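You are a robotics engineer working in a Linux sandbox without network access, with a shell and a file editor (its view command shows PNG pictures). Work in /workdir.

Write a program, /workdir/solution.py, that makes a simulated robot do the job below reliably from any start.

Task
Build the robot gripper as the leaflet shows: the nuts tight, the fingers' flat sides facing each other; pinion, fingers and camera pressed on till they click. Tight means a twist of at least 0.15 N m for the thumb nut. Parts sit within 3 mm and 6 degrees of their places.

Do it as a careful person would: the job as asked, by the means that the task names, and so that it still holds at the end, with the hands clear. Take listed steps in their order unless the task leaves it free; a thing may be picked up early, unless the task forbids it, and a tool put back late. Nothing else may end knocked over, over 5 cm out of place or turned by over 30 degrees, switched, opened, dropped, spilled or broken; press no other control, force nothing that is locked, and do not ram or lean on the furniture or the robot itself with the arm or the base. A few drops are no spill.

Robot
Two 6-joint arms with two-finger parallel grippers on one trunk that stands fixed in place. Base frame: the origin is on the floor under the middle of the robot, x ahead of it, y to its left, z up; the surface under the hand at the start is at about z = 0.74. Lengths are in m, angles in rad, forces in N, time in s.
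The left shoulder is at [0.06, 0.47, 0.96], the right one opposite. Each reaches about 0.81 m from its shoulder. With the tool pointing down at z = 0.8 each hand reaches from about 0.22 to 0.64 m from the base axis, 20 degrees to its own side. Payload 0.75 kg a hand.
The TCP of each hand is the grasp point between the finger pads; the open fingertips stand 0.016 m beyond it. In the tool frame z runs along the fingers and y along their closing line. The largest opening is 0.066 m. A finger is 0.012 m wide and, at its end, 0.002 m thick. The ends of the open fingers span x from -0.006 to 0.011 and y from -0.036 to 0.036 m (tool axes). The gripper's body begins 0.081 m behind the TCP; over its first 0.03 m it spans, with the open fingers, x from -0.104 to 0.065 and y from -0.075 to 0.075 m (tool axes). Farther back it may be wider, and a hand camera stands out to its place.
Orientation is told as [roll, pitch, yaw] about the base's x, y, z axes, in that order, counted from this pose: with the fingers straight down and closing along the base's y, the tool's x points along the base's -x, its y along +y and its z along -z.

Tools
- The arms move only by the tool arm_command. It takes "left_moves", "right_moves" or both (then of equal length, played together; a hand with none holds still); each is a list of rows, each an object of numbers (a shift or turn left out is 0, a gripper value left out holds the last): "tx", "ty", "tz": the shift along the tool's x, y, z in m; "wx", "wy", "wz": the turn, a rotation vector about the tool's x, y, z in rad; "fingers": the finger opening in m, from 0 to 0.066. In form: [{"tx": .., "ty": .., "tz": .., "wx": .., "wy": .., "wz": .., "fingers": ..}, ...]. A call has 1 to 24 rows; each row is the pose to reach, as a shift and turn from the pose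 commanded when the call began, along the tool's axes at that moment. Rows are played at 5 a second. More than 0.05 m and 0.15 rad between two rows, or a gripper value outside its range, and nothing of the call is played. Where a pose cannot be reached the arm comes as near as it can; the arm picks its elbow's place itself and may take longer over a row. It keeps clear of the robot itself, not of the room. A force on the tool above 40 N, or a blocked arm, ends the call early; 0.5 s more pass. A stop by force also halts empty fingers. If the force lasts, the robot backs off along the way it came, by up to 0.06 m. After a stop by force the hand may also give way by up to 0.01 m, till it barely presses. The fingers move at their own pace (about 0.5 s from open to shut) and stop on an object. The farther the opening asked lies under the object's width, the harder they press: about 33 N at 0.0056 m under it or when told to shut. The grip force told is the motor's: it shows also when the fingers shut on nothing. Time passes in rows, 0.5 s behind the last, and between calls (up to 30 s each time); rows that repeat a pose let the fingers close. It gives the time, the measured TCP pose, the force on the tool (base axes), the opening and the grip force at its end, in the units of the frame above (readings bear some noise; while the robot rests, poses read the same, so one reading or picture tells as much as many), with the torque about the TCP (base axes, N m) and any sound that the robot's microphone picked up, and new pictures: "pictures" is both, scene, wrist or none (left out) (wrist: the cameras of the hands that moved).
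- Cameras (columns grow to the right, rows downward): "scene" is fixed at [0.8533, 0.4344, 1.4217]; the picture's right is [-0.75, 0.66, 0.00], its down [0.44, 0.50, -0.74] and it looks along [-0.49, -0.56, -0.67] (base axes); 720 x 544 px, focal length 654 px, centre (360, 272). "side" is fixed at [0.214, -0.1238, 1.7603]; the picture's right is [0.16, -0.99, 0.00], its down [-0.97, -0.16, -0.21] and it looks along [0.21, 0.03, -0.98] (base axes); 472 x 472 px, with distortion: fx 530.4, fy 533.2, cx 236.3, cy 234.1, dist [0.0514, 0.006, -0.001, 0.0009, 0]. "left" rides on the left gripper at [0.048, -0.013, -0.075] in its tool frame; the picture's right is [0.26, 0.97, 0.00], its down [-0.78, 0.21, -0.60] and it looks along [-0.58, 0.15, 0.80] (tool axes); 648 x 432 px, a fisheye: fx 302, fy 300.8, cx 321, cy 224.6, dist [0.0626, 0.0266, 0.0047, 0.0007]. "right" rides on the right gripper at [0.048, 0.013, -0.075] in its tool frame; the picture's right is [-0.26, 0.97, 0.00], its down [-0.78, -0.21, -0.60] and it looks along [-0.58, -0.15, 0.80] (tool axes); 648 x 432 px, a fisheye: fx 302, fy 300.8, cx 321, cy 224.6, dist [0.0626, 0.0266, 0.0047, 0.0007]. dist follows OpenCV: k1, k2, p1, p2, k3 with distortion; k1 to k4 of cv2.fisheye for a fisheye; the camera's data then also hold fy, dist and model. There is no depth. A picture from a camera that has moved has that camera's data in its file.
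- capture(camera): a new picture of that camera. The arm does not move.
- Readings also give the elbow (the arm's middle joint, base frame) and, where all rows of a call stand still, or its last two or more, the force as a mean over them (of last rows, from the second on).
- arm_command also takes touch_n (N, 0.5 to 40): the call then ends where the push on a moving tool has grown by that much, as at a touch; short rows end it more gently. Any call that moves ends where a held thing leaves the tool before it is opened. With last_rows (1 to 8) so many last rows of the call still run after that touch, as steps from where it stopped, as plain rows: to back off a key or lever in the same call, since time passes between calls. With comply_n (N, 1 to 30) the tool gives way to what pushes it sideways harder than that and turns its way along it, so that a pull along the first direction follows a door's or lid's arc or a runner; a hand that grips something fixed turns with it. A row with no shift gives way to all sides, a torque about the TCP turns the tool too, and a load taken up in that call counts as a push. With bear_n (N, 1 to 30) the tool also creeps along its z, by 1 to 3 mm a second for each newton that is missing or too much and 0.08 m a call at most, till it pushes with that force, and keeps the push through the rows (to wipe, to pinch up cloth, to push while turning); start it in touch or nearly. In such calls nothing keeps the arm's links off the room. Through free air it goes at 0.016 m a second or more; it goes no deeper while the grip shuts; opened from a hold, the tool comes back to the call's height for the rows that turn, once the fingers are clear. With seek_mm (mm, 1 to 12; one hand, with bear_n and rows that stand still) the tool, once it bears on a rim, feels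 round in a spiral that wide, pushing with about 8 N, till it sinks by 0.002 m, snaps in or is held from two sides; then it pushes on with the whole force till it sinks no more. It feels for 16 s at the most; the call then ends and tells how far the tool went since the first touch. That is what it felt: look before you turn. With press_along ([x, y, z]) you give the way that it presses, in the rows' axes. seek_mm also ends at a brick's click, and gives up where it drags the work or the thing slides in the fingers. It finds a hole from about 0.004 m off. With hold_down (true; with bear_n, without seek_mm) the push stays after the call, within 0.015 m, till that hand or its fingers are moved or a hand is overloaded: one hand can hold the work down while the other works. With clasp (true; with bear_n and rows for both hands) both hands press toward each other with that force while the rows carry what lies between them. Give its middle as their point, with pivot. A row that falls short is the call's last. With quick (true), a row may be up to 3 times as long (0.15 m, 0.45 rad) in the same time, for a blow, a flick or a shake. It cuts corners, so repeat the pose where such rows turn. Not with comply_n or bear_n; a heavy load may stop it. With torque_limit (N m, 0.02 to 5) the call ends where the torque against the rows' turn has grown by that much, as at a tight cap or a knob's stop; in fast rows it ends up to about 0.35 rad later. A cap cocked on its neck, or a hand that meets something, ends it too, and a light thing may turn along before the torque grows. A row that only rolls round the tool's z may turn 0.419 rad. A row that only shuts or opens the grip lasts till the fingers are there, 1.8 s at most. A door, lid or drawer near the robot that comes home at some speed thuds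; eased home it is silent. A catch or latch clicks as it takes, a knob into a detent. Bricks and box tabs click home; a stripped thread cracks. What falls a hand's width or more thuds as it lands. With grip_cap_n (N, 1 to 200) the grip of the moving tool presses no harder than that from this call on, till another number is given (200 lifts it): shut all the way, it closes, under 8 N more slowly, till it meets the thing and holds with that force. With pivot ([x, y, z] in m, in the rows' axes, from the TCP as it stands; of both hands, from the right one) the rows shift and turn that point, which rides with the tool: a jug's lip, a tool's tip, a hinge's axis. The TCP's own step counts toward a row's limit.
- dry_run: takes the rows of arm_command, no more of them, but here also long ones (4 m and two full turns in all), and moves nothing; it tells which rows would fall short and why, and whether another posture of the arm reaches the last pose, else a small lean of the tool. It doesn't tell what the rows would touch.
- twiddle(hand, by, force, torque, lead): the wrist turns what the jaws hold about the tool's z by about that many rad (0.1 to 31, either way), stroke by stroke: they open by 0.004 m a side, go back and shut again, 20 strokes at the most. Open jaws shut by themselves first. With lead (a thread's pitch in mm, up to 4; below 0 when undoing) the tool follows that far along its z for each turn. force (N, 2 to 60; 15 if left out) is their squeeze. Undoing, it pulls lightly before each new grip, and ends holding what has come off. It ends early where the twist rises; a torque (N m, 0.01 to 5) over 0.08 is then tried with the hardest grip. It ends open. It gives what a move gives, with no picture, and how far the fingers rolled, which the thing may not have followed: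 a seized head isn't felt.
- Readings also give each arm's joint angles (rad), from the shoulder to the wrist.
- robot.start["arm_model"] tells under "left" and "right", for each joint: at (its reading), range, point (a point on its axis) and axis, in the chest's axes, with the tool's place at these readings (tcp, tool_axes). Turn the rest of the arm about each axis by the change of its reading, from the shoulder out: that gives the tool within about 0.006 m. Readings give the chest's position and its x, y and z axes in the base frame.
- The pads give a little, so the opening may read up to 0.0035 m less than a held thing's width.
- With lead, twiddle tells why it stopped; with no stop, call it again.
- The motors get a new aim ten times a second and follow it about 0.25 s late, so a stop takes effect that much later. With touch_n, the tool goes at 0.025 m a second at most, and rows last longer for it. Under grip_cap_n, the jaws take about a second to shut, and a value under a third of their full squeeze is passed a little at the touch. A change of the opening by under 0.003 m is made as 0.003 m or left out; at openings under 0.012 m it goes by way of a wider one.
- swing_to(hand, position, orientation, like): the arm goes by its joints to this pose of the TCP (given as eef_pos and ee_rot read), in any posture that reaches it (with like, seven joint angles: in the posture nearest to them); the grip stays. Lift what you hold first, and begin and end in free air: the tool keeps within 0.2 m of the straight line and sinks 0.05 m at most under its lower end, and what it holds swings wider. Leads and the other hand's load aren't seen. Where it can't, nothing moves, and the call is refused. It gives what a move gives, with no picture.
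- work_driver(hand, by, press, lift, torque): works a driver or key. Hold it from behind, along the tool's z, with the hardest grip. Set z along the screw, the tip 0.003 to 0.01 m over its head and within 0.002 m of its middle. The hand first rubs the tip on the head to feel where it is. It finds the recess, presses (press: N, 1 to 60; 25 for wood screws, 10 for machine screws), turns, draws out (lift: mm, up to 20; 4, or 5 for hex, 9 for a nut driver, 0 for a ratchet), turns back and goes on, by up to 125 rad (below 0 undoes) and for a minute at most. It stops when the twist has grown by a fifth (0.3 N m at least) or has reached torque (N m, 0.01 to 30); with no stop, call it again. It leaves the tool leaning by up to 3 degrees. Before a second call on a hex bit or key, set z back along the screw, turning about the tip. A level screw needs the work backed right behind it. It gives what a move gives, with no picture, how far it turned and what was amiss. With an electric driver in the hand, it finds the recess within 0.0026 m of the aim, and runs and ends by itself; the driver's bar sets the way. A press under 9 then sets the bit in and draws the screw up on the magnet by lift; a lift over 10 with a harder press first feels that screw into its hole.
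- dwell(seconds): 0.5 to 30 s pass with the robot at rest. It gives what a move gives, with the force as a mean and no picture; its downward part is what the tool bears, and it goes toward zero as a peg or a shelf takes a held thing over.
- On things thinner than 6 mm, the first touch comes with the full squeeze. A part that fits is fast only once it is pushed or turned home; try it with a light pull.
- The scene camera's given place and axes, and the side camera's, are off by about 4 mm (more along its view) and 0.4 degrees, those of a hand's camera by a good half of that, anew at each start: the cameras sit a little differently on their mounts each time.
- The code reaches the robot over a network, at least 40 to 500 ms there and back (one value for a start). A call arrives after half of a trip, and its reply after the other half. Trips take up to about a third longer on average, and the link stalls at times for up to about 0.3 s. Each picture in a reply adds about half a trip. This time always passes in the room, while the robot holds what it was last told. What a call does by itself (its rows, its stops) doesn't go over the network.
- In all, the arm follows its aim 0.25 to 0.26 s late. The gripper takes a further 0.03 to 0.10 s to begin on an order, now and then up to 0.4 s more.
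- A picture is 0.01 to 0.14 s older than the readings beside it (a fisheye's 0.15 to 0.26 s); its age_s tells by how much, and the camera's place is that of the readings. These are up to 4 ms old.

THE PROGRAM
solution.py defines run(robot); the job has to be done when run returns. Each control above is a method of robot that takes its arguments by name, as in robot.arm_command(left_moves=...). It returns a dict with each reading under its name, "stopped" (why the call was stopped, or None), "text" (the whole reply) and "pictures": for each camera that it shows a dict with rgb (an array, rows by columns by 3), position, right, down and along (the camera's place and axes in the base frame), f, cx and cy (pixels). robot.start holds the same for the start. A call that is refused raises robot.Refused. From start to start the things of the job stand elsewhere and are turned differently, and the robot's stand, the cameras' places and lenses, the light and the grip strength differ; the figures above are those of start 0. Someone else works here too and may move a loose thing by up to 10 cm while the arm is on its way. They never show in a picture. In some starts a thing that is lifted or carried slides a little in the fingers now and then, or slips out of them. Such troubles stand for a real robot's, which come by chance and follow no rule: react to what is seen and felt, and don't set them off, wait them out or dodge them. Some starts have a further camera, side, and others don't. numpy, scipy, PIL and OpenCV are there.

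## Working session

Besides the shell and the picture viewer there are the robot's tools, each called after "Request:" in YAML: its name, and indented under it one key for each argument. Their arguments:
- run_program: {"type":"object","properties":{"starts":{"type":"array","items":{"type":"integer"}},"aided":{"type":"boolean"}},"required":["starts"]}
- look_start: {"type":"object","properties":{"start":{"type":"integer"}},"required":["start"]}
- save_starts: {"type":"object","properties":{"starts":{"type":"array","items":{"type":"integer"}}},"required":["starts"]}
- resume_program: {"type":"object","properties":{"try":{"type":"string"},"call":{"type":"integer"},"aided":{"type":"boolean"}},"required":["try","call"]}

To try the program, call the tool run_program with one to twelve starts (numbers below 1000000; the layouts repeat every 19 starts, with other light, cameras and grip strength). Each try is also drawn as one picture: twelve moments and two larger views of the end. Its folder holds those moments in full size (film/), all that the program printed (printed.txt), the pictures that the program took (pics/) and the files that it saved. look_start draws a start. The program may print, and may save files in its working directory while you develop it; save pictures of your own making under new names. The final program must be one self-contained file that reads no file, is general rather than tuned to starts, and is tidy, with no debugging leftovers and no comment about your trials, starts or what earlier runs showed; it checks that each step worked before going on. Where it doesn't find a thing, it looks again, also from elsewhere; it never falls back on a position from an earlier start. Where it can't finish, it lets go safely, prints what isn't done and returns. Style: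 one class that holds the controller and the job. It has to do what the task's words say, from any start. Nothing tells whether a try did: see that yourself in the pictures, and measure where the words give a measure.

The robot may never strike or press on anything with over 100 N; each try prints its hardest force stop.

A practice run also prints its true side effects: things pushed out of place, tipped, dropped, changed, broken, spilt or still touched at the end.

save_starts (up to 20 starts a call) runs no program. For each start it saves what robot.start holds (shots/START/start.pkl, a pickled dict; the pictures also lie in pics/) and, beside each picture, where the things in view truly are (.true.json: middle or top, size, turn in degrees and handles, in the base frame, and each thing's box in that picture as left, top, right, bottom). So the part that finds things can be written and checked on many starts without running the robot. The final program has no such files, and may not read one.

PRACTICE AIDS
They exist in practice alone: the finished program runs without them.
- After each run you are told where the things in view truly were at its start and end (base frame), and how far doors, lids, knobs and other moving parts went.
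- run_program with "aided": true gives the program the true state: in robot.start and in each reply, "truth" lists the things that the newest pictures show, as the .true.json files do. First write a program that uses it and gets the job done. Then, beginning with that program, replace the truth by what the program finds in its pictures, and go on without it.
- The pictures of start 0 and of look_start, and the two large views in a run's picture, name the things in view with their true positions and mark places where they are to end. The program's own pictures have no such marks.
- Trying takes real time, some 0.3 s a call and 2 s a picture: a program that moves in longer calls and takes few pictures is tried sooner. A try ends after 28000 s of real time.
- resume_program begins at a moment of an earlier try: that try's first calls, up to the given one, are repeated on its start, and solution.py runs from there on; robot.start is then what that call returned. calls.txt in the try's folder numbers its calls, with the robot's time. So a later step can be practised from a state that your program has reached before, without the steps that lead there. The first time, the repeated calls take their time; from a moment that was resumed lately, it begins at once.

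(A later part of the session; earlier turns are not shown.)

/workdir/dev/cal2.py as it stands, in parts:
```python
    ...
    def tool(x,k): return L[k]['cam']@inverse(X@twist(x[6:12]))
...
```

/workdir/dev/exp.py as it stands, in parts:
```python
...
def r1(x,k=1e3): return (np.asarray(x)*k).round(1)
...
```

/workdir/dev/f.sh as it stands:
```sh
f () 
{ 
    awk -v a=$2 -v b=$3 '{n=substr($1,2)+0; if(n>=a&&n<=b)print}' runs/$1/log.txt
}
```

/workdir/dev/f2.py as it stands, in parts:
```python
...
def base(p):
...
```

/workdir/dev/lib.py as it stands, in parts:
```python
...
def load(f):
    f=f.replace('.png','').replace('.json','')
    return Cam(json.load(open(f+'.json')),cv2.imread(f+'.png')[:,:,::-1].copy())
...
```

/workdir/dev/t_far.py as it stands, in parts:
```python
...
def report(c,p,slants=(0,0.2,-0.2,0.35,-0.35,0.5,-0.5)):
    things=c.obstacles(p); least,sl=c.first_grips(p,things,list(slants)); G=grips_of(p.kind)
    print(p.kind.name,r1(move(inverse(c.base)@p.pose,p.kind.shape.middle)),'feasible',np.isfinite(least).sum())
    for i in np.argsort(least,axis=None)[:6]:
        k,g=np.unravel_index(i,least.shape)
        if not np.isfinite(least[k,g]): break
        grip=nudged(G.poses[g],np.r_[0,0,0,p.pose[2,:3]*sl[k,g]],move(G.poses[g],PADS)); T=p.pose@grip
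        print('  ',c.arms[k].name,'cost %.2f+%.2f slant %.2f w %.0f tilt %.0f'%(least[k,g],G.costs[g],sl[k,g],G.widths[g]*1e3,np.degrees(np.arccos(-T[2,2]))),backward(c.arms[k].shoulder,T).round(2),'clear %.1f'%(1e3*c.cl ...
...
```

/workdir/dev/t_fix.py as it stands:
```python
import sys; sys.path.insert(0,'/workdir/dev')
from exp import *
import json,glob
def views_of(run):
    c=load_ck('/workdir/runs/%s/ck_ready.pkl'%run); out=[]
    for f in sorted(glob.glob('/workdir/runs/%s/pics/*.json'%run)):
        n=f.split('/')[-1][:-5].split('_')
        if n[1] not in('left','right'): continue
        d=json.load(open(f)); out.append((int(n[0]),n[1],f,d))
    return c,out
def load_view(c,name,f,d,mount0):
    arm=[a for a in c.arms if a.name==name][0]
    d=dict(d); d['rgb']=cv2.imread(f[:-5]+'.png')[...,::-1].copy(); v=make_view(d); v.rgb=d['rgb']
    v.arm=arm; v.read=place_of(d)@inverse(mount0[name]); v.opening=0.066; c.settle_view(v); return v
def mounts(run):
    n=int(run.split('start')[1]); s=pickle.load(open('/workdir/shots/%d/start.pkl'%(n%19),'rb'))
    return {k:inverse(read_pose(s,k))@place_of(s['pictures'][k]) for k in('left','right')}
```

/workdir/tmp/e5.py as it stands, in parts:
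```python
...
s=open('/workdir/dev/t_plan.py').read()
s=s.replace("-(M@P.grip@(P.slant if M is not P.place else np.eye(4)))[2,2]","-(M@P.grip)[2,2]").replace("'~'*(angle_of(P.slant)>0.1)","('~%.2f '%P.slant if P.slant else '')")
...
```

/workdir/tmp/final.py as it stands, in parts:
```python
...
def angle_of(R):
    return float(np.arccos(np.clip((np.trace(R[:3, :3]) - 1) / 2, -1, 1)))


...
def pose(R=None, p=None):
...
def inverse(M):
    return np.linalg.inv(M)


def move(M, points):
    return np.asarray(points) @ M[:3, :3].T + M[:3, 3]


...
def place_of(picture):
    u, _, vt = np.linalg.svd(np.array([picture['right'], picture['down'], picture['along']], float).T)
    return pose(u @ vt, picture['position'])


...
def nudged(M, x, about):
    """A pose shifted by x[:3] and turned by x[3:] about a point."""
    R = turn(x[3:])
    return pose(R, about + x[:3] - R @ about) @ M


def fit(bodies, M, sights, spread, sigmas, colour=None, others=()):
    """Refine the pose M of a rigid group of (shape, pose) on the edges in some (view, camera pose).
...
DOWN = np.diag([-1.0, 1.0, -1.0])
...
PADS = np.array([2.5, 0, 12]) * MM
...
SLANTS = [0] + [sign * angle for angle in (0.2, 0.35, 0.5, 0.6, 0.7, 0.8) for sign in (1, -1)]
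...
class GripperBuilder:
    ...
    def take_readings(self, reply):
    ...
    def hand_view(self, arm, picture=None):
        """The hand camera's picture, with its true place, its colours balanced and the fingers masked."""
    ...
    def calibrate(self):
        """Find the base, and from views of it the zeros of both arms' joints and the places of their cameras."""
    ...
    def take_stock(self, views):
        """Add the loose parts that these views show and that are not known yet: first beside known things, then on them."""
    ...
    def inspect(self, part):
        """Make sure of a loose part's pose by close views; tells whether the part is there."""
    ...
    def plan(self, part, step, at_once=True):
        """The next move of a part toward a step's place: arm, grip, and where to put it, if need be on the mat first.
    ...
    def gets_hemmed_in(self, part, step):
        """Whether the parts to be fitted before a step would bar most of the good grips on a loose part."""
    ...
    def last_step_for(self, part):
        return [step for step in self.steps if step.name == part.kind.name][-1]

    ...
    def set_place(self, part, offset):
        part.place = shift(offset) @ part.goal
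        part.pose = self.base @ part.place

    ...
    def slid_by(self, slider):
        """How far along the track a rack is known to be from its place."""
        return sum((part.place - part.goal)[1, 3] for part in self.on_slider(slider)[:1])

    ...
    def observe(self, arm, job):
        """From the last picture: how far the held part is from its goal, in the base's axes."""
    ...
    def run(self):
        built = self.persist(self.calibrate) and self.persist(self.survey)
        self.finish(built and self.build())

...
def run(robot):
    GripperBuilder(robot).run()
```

Request:
save_starts:
  starts: [39,41,48,55]

```text
shots/39: start.pkl, pics/000_scene.true.json, pics/000_right.true.json, pics/000_left.true.json, pics/000_side.true.json
shots/41: start.pkl, pics/000_scene.true.json, pics/000_right.true.json, pics/000_left.true.json, pics/000_side.true.json
shots/48: start.pkl, pics/000_scene.true.json, pics/000_right.true.json, pics/000_left.true.json, pics/000_side.true.json
shots/55: start.pkl, pics/000_scene.true.json, pics/000_right.true.json, pics/000_left.true.json, pics/000_side.true.json
```

```bash
cd /workdir && cat > dev/off.py <<'E'
"""offline calibration of a run without checkpoints, from its pictures"""
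import sys; sys.path.insert(0,'/workdir/dev')
from t_fix import *
class Off(Top):
    def note(s,*a): pass
    def pic(s,n):
        f=glob.glob('/workdir/runs/%s/pics/%03d_*.json'%(s.run_,n))[0]; name=f[:-5].split('_')[-1]; d=json.load(open(f)); d['rgb']=cv2.imread(f[:-5]+'.png')[...,::-1].copy()
        arm=[a for a in s.arms if a.name==name][0]; read=place_of(d)@inverse(s.told[name])
        s.reply=dict(s.reply); s.reply[name+'_eef_pos']=read[:3,3]; s.reply[name+'_ee_rot']=Rotation.from_matrix(read[:3,:3]@DOWN.T).as_euler('xyz'); s.reply['pictures']={name:d}
        s.take_readings(s.reply); return arm
    def view(s,n,opening=0.066):
        arm=s.pic(n); arm.opening=opening; v=s.hand_view(arm); v.rgb=s.reply['pictures'][arm.name]['rgb']; return v
    def look_from(s,arm,tool,**k):
        v=s.view(s.queue.pop(0)); assert v.arm is arm; return v
    def base_candidates(s): yield s.spot
def offline(run,spot):
    f='/workdir/tmp/off_%s.pkl'%run; n=int(run.split('start')[1])
    R=Rec(start=pickle.load(open('/workdir/shots/%d/start.pkl'%n,'rb'))); c=Off(R); c.run_=run; c.told={a.name:a.mount for a in c.arms}
    c.numbers=sorted(int(os.path.basename(f).split('_')[0]) for f in glob.glob('/workdir/runs/%s/pics/*.json'%run) if '000_' not in f and ('left' in f or 'right' in f))
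    c.queue=list(c.numbers); c.spot=np.array(spot)
    if os.path.exists(f): c.arms,c.base,c.queue=pickle.load(open(f,'rb'))
    else: c.calibrate(); pickle.dump((c.arms,c.base,c.queue),open(f,'wb'))
    return c
def build_to(c,k):
    for st in c.steps[:k]:
        p=Rec(kind=c.kit[st.name],goal=st.place,step=st,failures=0,shunned=[],handy=True); st.part=p; st.done=True; c.parts.append(p); c.set_place(p,np.zeros(3))
E
cat > /tmp/t2.py <<'E'
import sys; sys.path.insert(0,'/workdir/dev')
from off import *
c=offline('038_start41',(0.464,-0.05,0.75)); print(pr(c.base)); build_to(c,13)
st=c.steps[13]; kind=c.kit['pad']; v=c.view(709,0.0165); arm=v.arm
best=None
for z in (-0.004,0,0.004):
  for a in (0,0.13,-0.13):
    hold=nudged(pose(np.array([[0,1,0],[1,0,0],[0,0,-1.]]),PADS+(0,0,0.011+z)),np.r_[0,0,0,0,a,0],PADS)
    f=fit([(kind.shape,np.eye(4))],hold,[(v,arm.mount)],(0.002,0.0003,0.001,0.01,0.03,0.01),(4,3,2,1.5,1,1)); print(z,a,'%.2f'%f.support,r1(move(f.pose,kind.shape.middle)-PADS))
hold=pose(np.array([[0,1,0],[1,0,0],[0,0,-1.]]),PADS+(0,0,0.011))
arm.load=Rec(kind=kind,hold=hold,grip=inverse(hold),support=0.6,job=None,width=0.018)
goal=min(st.place@kind.alike,key=lambda M:angle_of(inverse(c.base@M)@c.view(710,0.0165).tool@hold))
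job=Rec(step=st,kind=kind,base=c.base,place=goal,goal=goal); arm.load.job=job
for n in [n for n in c.numbers if 710<=n<=765]:
    c.pic(n); arm.opening=0.0165
    try: off=c.observe(arm,job)
    except Exception as e: print(n,e); continue
    print(n,r1(off[:3]),r1(off[3:],57.3),'enc %.1f'%(arm.tool[2,3]*1e3),'hold',r1(move(arm.load.hold,kind.shape.middle)-PADS),'%.2f'%arm.load.support,'base',pr(inverse(c.base)@job.base).round(1),r1(c.slid_by(-1)))
E
python /tmp/t2.py
```

```text
[460.74 -50.14 749.51   0.     0.    -0.2 ]
-0.004 0 0.41 [-0.3  0.5 -2. ]
-0.004 0.13 0.26 [-1.6  0.3 -3.5]
-0.004 -0.13 0.39 [ 0.2  0.4 -2.9]
0 0 0.47 [-1.7  0.   1.3]
0 0.13 0.41 [1.2 0.2 0.2]
0 -0.13 0.64 [-1.1  0.1  0.9]
0.004 0 0.15 [-1.2 -0.   3.3]
0.004 0.13 0.31 [-0.6  0.1  3.1]
0.004 -0.13 0.65 [-2.2 -0.1  3. ]
710 [-1.   0.4 40.2] [ 0.5 -0.3  0.3] enc 927.0 hold [-0.3  0.2 -0.1] 0.51 base [ 0.8  0.9  1.3 -0.2 -0.1 -0.2] 2.2
711 [ 0.2  0.9 28.3] [-1.5 -0.4  0.6] enc 915.6 hold [-0.7  0.3 -0.3] 0.55 base [ 1.   0.5  2.1 -0.2 -0.3 -0.4] 2.6
712 [ 0.5  1.6 17.1] [-3.6 -0.7  0.3] enc 904.4 hold [-0.6  0.5 -0.2] 0.63 base [ 1.3  0.7  2.  -0.2 -0.5 -0.4] 2.6
716 [-0.6 -0.4  1.2] [-4.1  0.6 -0. ] enc 888.7 hold [-0.6  0.2 -0.2] 0.61 base [ 1.1  0.4  2.2 -0.4 -0.8 -0.4] 1.7
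717 [ 0.3  4.  14.6] [ 0.5 -0.  -0.7] enc 904.8 hold [-0.5  0.2 -0.2] 0.60 base [ 1.9  0.3  5.1 -0.4 -1.   0.5] 1.2
722 [-0.7  2.5  0.1] [-1.4  0.7 -0.9] enc 892.1 hold [-0.7  0.2 -0.3] 0.59 base [ 2.4  0.5  6.8 -0.5 -1.5  0.8] 0.8
723 [ 0.1  0.7 11.5] [-1.2  0.4 -0.4] enc 903.0 hold [-0.7  0.1 -0.3] 0.61 base [ 2.2 -2.3  5.2 -3.  -1.4  1. ] -0.5
728 [-0.1  0.5  0.9] [-1.1  0.4 -0.3] enc 893.5 hold [-0.7  0.1 -0.3] 0.65 base [ 2.2 -2.3  6.2 -3.3 -1.3  1.1] -0.2
729 [ 1.6 -3.5 15.7] [-0.6 -1.2 -0.8] enc 909.0 hold [-0.7  0.1 -0.3] 0.66 base [ 2.4 -2.2  6.5 -3.8 -0.6  1.1] 0.7
731 [ 0.1  0.7 14.1] [-2.  -0.3 -0.1] enc 906.8 hold [-0.7  0.1 -0.3] 0.62 base [ 2.6 -2.3  6.2 -3.7 -0.9  1. ] 1.0
735 [-0.6  0.4 -0.5] [-3.   0.9 -0.4] enc 892.2 hold [-0.7  0.1 -0.3] 0.63 base [ 2.2 -2.2  6.2 -3.5 -1.3  1.2] 0.2
736 [ 9.1  3.6 15.5] [-4.   2.1 -2.5] enc 910.8 hold [-0.9  0.1 -0.4] 0.66 base [ 4.1  1.9  8.5 -3.3 -3.5  3.4] -7.2
737 [ 1.4 -1.  15. ] [-2.8  1.5 -1.4] enc 910.6 hold [-0.9  0.1 -0.4] 0.63 base [ 3.7  2.3  8.7 -3.8 -3.5  3.5] -7.6
739 [ 2.2 -2.  14.7] [-2.5  0.3 -1.1] enc 910.7 hold [-0.9  0.1 -0.4] 0.63 base [ 3.9  2.7  8.7 -4.2 -3.2  3.5] -6.9
740 [ 3.3  0.5 12.8] [-1.3  2.2 -1. ] enc 910.4 hold [-0.9  0.  -0.4] 0.63 base [ 7.9  3.  10.3 -5.3 -6.4  3.8] -7.5
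741 [ 2.  -0.  13.1] [-0.5  3.2 -0.3] enc 910.1 hold [-0.9  0.  -0.4] 0.64 base [ 7.3  3.3  9.9 -5.4 -7.2  3.7] -5.4
743 [ 3.1  0.2 12.7] [-0.7  3.1 -0.2] enc 910.1 hold [-0.9  0.  -0.4] 0.65 base [ 8.   3.4 10.5 -5.5 -7.3  3.8] -3.5
744 [ 1.   0.2 12.5] [-1.   2.7 -0.1] enc 910.0 hold [-1.   0.  -0.5] 0.63 base [ 8.1  3.1 10.8 -5.6 -6.9  3.8] -2.4
746 [ 2.5 -4.2 12.7] [-0.2  3.2 -0.3] enc 910.2 hold [-1.  -0.  -0.5] 0.65 base [ 8.   3.5 10.5 -5.7 -7.5  3.9] -0.4
747 [-0.5 -2.2 11. ] [-0.4  3.7 -0.1] enc 908.0 hold [-1.  -0.  -0.5] 0.63 base [ 8.2  3.8 10.7 -5.5 -7.4  3.9] 0.4
752 [-1.5 -1.5 -2.8] [ 3.3  4.3 -1. ] enc 893.8 hold [-1.2  0.3 -0.5] 0.71 base [ 7.9  3.2 10.4 -5.8 -7.8  3.8] 0.7
754 [ -31.  -252.4 -127.8] [ 6.1  7.6 -1.4] enc 792.7 hold [-1.2  0.4 -0.5] 0.68 base [ 7.9  3.2 10.4 -5.8 -7.8  3.8] 0.7
758 the pad sits badly in the fingers
759 [  67.1 -287.  -137.8] [ 6.4 -3.  94.4] enc 807.8 hold [5.2 1.  8.8] 0.41 base [ 7.9  3.2 10.4 -5.8 -7.8  3.8] 0.7
762 [  70.4 -288.3 -135.8] [ 3.7 -4.6 93.6] enc 806.6 hold [ 0.1 -0.1  4.5] 0.50 base [ 7.9  3.2 10.4 -5.8 -7.8  3.8] 0.7
763 [  5.9 -11.1  20.8] [-3.8  6.6 -0.7] enc 922.1 hold [ 0.2 -0.1  4.5] 0.49 base [ 7.4  3.3  9.  -4.7 -6.4  1.2] -1.9
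764 [ 5.1 -5.  10.2] [-5.1  6.4 -0.7] enc 910.2 hold [ 0.3 -0.   4.6] 0.50 base [ 7.   3.8  8.2 -4.2 -5.7  1.1] -2.9
765 [ 5.1 -1.8  5.9] [-7.7  4.8  0.5] enc 905.1 hold [ 0.2 -0.1  4.5] 0.46 base [ 6.7  3.7  7.3 -4.6 -5.7  1. ] -3.0
```

```bash
cd /workdir && cat dev/st_hold.py; python dev/st_hold.py 037 pad | cut -c1-200; . dev/f.sh; f 037_start30 650 657 | cut -c1-160
```

```text
import re,sys,glob,collections
import numpy as np
for f in sorted(glob.glob('/workdir/runs/%s_start*/log.txt'%sys.argv[1])):
    on=False;st=f.split('/')[3].split('start')[1]
    for l in open(f):
        if ' MOVE ' in l:
            on=l.split()[3]==sys.argv[2] and 'final' in l; out=st+' '+l.split('elbow')[0].split('final')[-1]+l[l.index(' w '):].strip()+' : '; n=0
        elif on and ' hold ' in l:
            v=np.array(re.search(r'in \S+ \[(.*?)\]',l).group(1).split(),float); n+=1
            if n<8: out+='%.1f '%v[2]
        elif on and ' TRY ' in l and n<8: out+='(z%s) '%l.split(' z ')[1].split()[0]
        elif on and ' HOME ' in l: out+='HOME'+l.split('HOME')[1].split(']')[0]+'] '
        elif on and ('DONE' in l or 'TROUBLE' in l): print(out); on=False
24  [0, 0] w 18 [ 0.  0. 11.] : -1.1 -0.9 -0.8 (z8.6) -1.0 (z-4.5) 0.1 HOME [-0.2  0.3 -0.3] 
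24  [0, 0] w 18 [ 0.  0. 11.] : -1.3 -0.2 -0.3 (z7.1) -0.4 (z-5.0) 0.2 HOME [-0.   0.3  0.2] 
25  [8, 8] w 18 [ 0.  0. 11.] : -1.5 0.2 0.2 (z8.7) 0.2 (z-6.0) 0.8 HOME [-0.3  0.1 -1.2] 
25  [8, 8] w 18 [ 0.  0. 11.] : -0.9 -0.6 -0.8 (z7.4) -0.6 (z-2.4) -0.0 HOME [-0.5  0.   0.1] 
26  [7, 8] w 18 [ 0.  0. 11.] : -1.0 -0.2 0.0 (z9.1) 0.2 (z-5.6) 0.1 HOME [ 0.   0.3 -0.9] 
26  [8, 8] w 18 [ 0.  0. 11.] : -0.8 -0.0 0.0 (z7.8) -0.1 (z-3.3) 0.7 HOME [ 1.4  0.6 -0.3] 
28  [7, 8] w 18 [ 0.  0. 11.] : -2.3 -2.7 -0.1 (z9.9) -0.4 (z-1.9) 1.2 HOME [-1.5 -0.2 -0.8] 
28  [0, 0] w 18 [ 0.  0. 11.] : 
28  [0, 0] w 18 [ 0.  0. 11.] : -3.7 0.1 0.1 (z10.9) 0.1 (z-5.4) 2.3 HOME [-0.3 -0.6 -0.7] 
30  [8, 8] w 18 [ 0.  0. 11.] : -0.4 -0.3 -0.1 (z9.0) -0.3 (z-0.9) -0.2 (z-0.8) -0.3 (z-6.1) 0.3 HOME [-0.7  0.3  0.6] 
30  [23, 22] w 18 [ 0.  0. 11.] : 3.4 0.1 -0.2 (z8.1) 0.0 (z4.5) 0.0 (z4.7) 0.1 (z4.6) 0.1 (z4.7) 
30  [0, 0] w 18 [ 0.  0. 11.] : -0.9 -0.2 -0.1 (z9.2) -0.2 (z-6.2) 0.9 HOME [ 0.7 -0.1 -0.8] 
31  [15, 15] w 18 [ 0.  0. 11.] : -0.5 1.6 1.8 (z4.1) 1.6 (z-2.5) 1.5 HOME [1.6 0.1 3.4] 
31  [30, 30] w 18 [ 0.  0. 11.] : 0.9 0.6 0.2 (z9.5) 0.5 (z-5.7) 0.5 HOME [ 2.  -0.3  0.8] 
32  [0, 0] w 18 [ 0.  0. 11.] : -1.1 -0.4 -0.6 (z10.0) -0.6 (z-8.4) 0.6 HOME [-0.7  0.3 -1. ] 
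32  [8, 8] w 18 [ 0.  0. 11.] : -1.2 -0.1 -0.6 (z6.4) -0.3 (z-3.6) -0.2 HOME [-0.2 -0.1 -0.5] 
33  [15, 15] w 18 [ 0.  0. 11.] : -1.5 0.3 0.6 (z10.3) 0.9 (z0.1) 0.6 (z-5.2) 1.1 HOME [0.1 0.4 2.7] 
33  [30, 30] w 18 [ 0.  0. 11.] : 0.4 0.0 0.1 (z6.6) 0.2 (z-3.3) 0.1 HOME [ 0.2 -0.4  1.5] 
34  [15, 15] w 18 [ 0.  0. 11.] : -1.3 1.1 1.1 (z2.6) 1.1 (z-0.7) 0.9 (z-2.2) 1.2 HOME [-0.4  0.6 -0.7] 
34  [30, 30] w 18 [ 0.  0. 11.] : 0.4 0.2 0.2 (z3.6) 0.4 (z-0.6) 0.6 (z-2.9) 0.8 HOME [-0.2 -0.1  1.1] 
35  [0, 0] w 18 [ 0.  0. 11.] : -0.9 -0.2 -0.2 (z8.0) -0.1 (z-2.9) 0.4 HOME [-0.2 -0.4 -2.4] 
35  [0, 0] w 18 [ 0.  0. 11.] : -1.0 -0.6 -0.5 (z10.2) -0.8 (z-0.6) -0.7 (z-5.6) 0.1 HOME [0.5 0.7 1.9] 
36  [15, 15] w 18 [ 0.  0. 11.] : -0.9 -0.1 -0.0 (z3.1) 0.3 (z-1.4) 1.1 HOME [-2.1 -0.8 -0.2] 
36  [30, 30] w 18 [ 0.  0. 11.] : 1.0 0.1 0.0 (z6.6) 0.1 (z-5.0) 0.2 HOME [-0.6 -1.1  0.8] 
37  [15, 15] w 18 [ 0.  0. 11.] : -0.4 -7.5 -0.7 (z12.8) -0.3 (z-2.9) 0.1 HOME [-0.7  0.1 -1.7] 
37  [30, 30] w 18 [ 0.  0. 11.] : 0.4 0.1 0.2 (z3.3) 0.1 (z-0.2) 0.3 (z-2.3) 0.2 HOME [-0.9  0.7  3. ] 
[650 1945] hover 0.89 [ 1.5  1.   0.4 -0.1  0.1 -0.4] #267
[651 1948] down [-0.5 -0.8  0.9  0.3 -0.2 -0.2]
[652 1949] shut left [ 0.  -0.4  0.9  0.1 -0.1  0.3] open 16.7 of 18.0 33.1
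[653 1951]   hold sup 0.57 n 53 in 0.87 [ 0.7 -0.4  3.4  1.   0.4 -0.2] #268
[653 1951] ck held14 653
[656 1965]   hold sup 0.56 n 50 in 0.83 [ 0.1  0.   0.1  0.   0.  -0.2] #269
[656 1965]   assembly sup 0.68 n 1006 [ 1.2 -1.3  0.1  0.1  0.1 -0. ] #270
[656 1965]   slider 1 y -1 fill 174/344 sup 0.50 n 68 [-0.2 -1.2  0.1] [ 0.1  0.  -0. ] #271
[657 1968]   hold sup 0.54 n 50 in 0.86 [ 0.1  0.  -0.2  0.   0.   0.1] #272
[657 1968]   assembly sup 0.66 n 944 [ 1.5 -1.2  0.1  0.2  0.2 -0. ] #273
[657 1968]   slider 1 y -1 fill 138/298 sup 0.45 n 49 [ 0.7 -1.1 -0. ] [ 0.  -0.1  0.2] #274
[657 1968] TRY pad 1 [-1.9  1.7] aim [0. 0.] z 8.1 [-0.2 -0.3 -0. ] enc 904.0 Fz 3.2 bias [ 0.9 -1.5  0.6] 
```

```bash
cd /workdir && cat > /tmp/t3.py <<'E'
import sys; sys.path.insert(0,'/workdir/dev')
from off import *
from t_far import report
c=offline('038_start48',(0.514,0.05,0.75)); print(pr(c.base),[a.zero for a in c.arms],c.queue[:14])
views=[c.view(n) for n in c.queue if n<=51]; c.take_stock(views); print(len(c.parts))
p=min([p for p in c.parts if p.kind.name=='nut'],key=lambda p:abs(p.pose[1,3]-0.012)+abs(p.pose[0,3]-0.618))
print(r1(p.pose[:3,3]),p.pose[2,2],c.gets_hemmed_in(p,c.last_step_for(p)))
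c.close_view=lambda part,views: c.view(52)
print(c.inspect(p),r1(p.pose[:3,3]),p.pose[2,2],p.score)
report(c,p,SLANTS[:1]); report(c,p,SLANTS)
P=c.plan(p,c.last_step_for(p),False); print(P)
pickle.dump([(q.kind.name,q.pose) for q in c.parts],open('/workdir/tmp/parts48.pkl','wb'))
E
time python /tmp/t3.py
```

```text
[515.59  47.03 750.55   0.     0.     0.05] [array([-0.  , -0.01,  0.01,  0.  , -0.02,  0.01]), array([ 0.02, -0.01,  0.01, -0.06, -0.01,  0.02])] [31, 35, 36, 39, 43, 44, 46, 47, 48, 50, 51, 52, 54, 57]
16
[618.4   8.7 750.8] 0.9999911143139293 True
True [620.8   8.5 750.6] 0.9999968896373017 0.8871843995398758
nut [105.2 -38.6   8. ] feasible 2
   left cost 0.78+0.40 slant 0.00 w 22 tilt 45 [-0.73 -0.2   0.55  0.33  0.47 -0.45] clear 4.9 tip z 7.2
   left cost 0.79+0.00 slant 0.00 w 22 tilt 45 [-0.73 -0.19  0.55  0.33  0.46 -0.45] clear 3.2 tip z 3.2
nut [105.2 -38.6   8. ] feasible 15
   left cost 0.78+0.40 slant 0.00 w 22 tilt 45 [-0.73 -0.2   0.55  0.33  0.47 -0.45] clear 4.9 tip z 7.2
   left cost 0.79+0.00 slant 0.00 w 22 tilt 45 [-0.73 -0.19  0.55  0.33  0.46 -0.45] clear 3.2 tip z 3.2
   left cost 1.41+0.40 slant -0.20 w 22 tilt 45 [-0.75 -0.19  0.52  0.42  0.51 -0.58] clear 4.4 tip z 7.2
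   left cost 1.91+0.40 slant 0.35 w 22 tilt 45 [-0.75 -0.18  0.51  0.45  0.53 -0.63] clear 4.7 tip z 7.2
   left cost 2.28+0.40 slant -0.50 w 22 tilt 45 [-0.74 -0.19  0.54  0.37  0.48 -0.5 ] clear 4.1 tip z 7.2
   left cost 2.29+0.40 slant 0.50 w 22 tilt 45 [-0.72 -0.2   0.56  0.29  0.45 -0.39] clear 3.1 tip z 7.2
None
real	0m28.392s
user	0m33.872s
sys	0m0.361s
```

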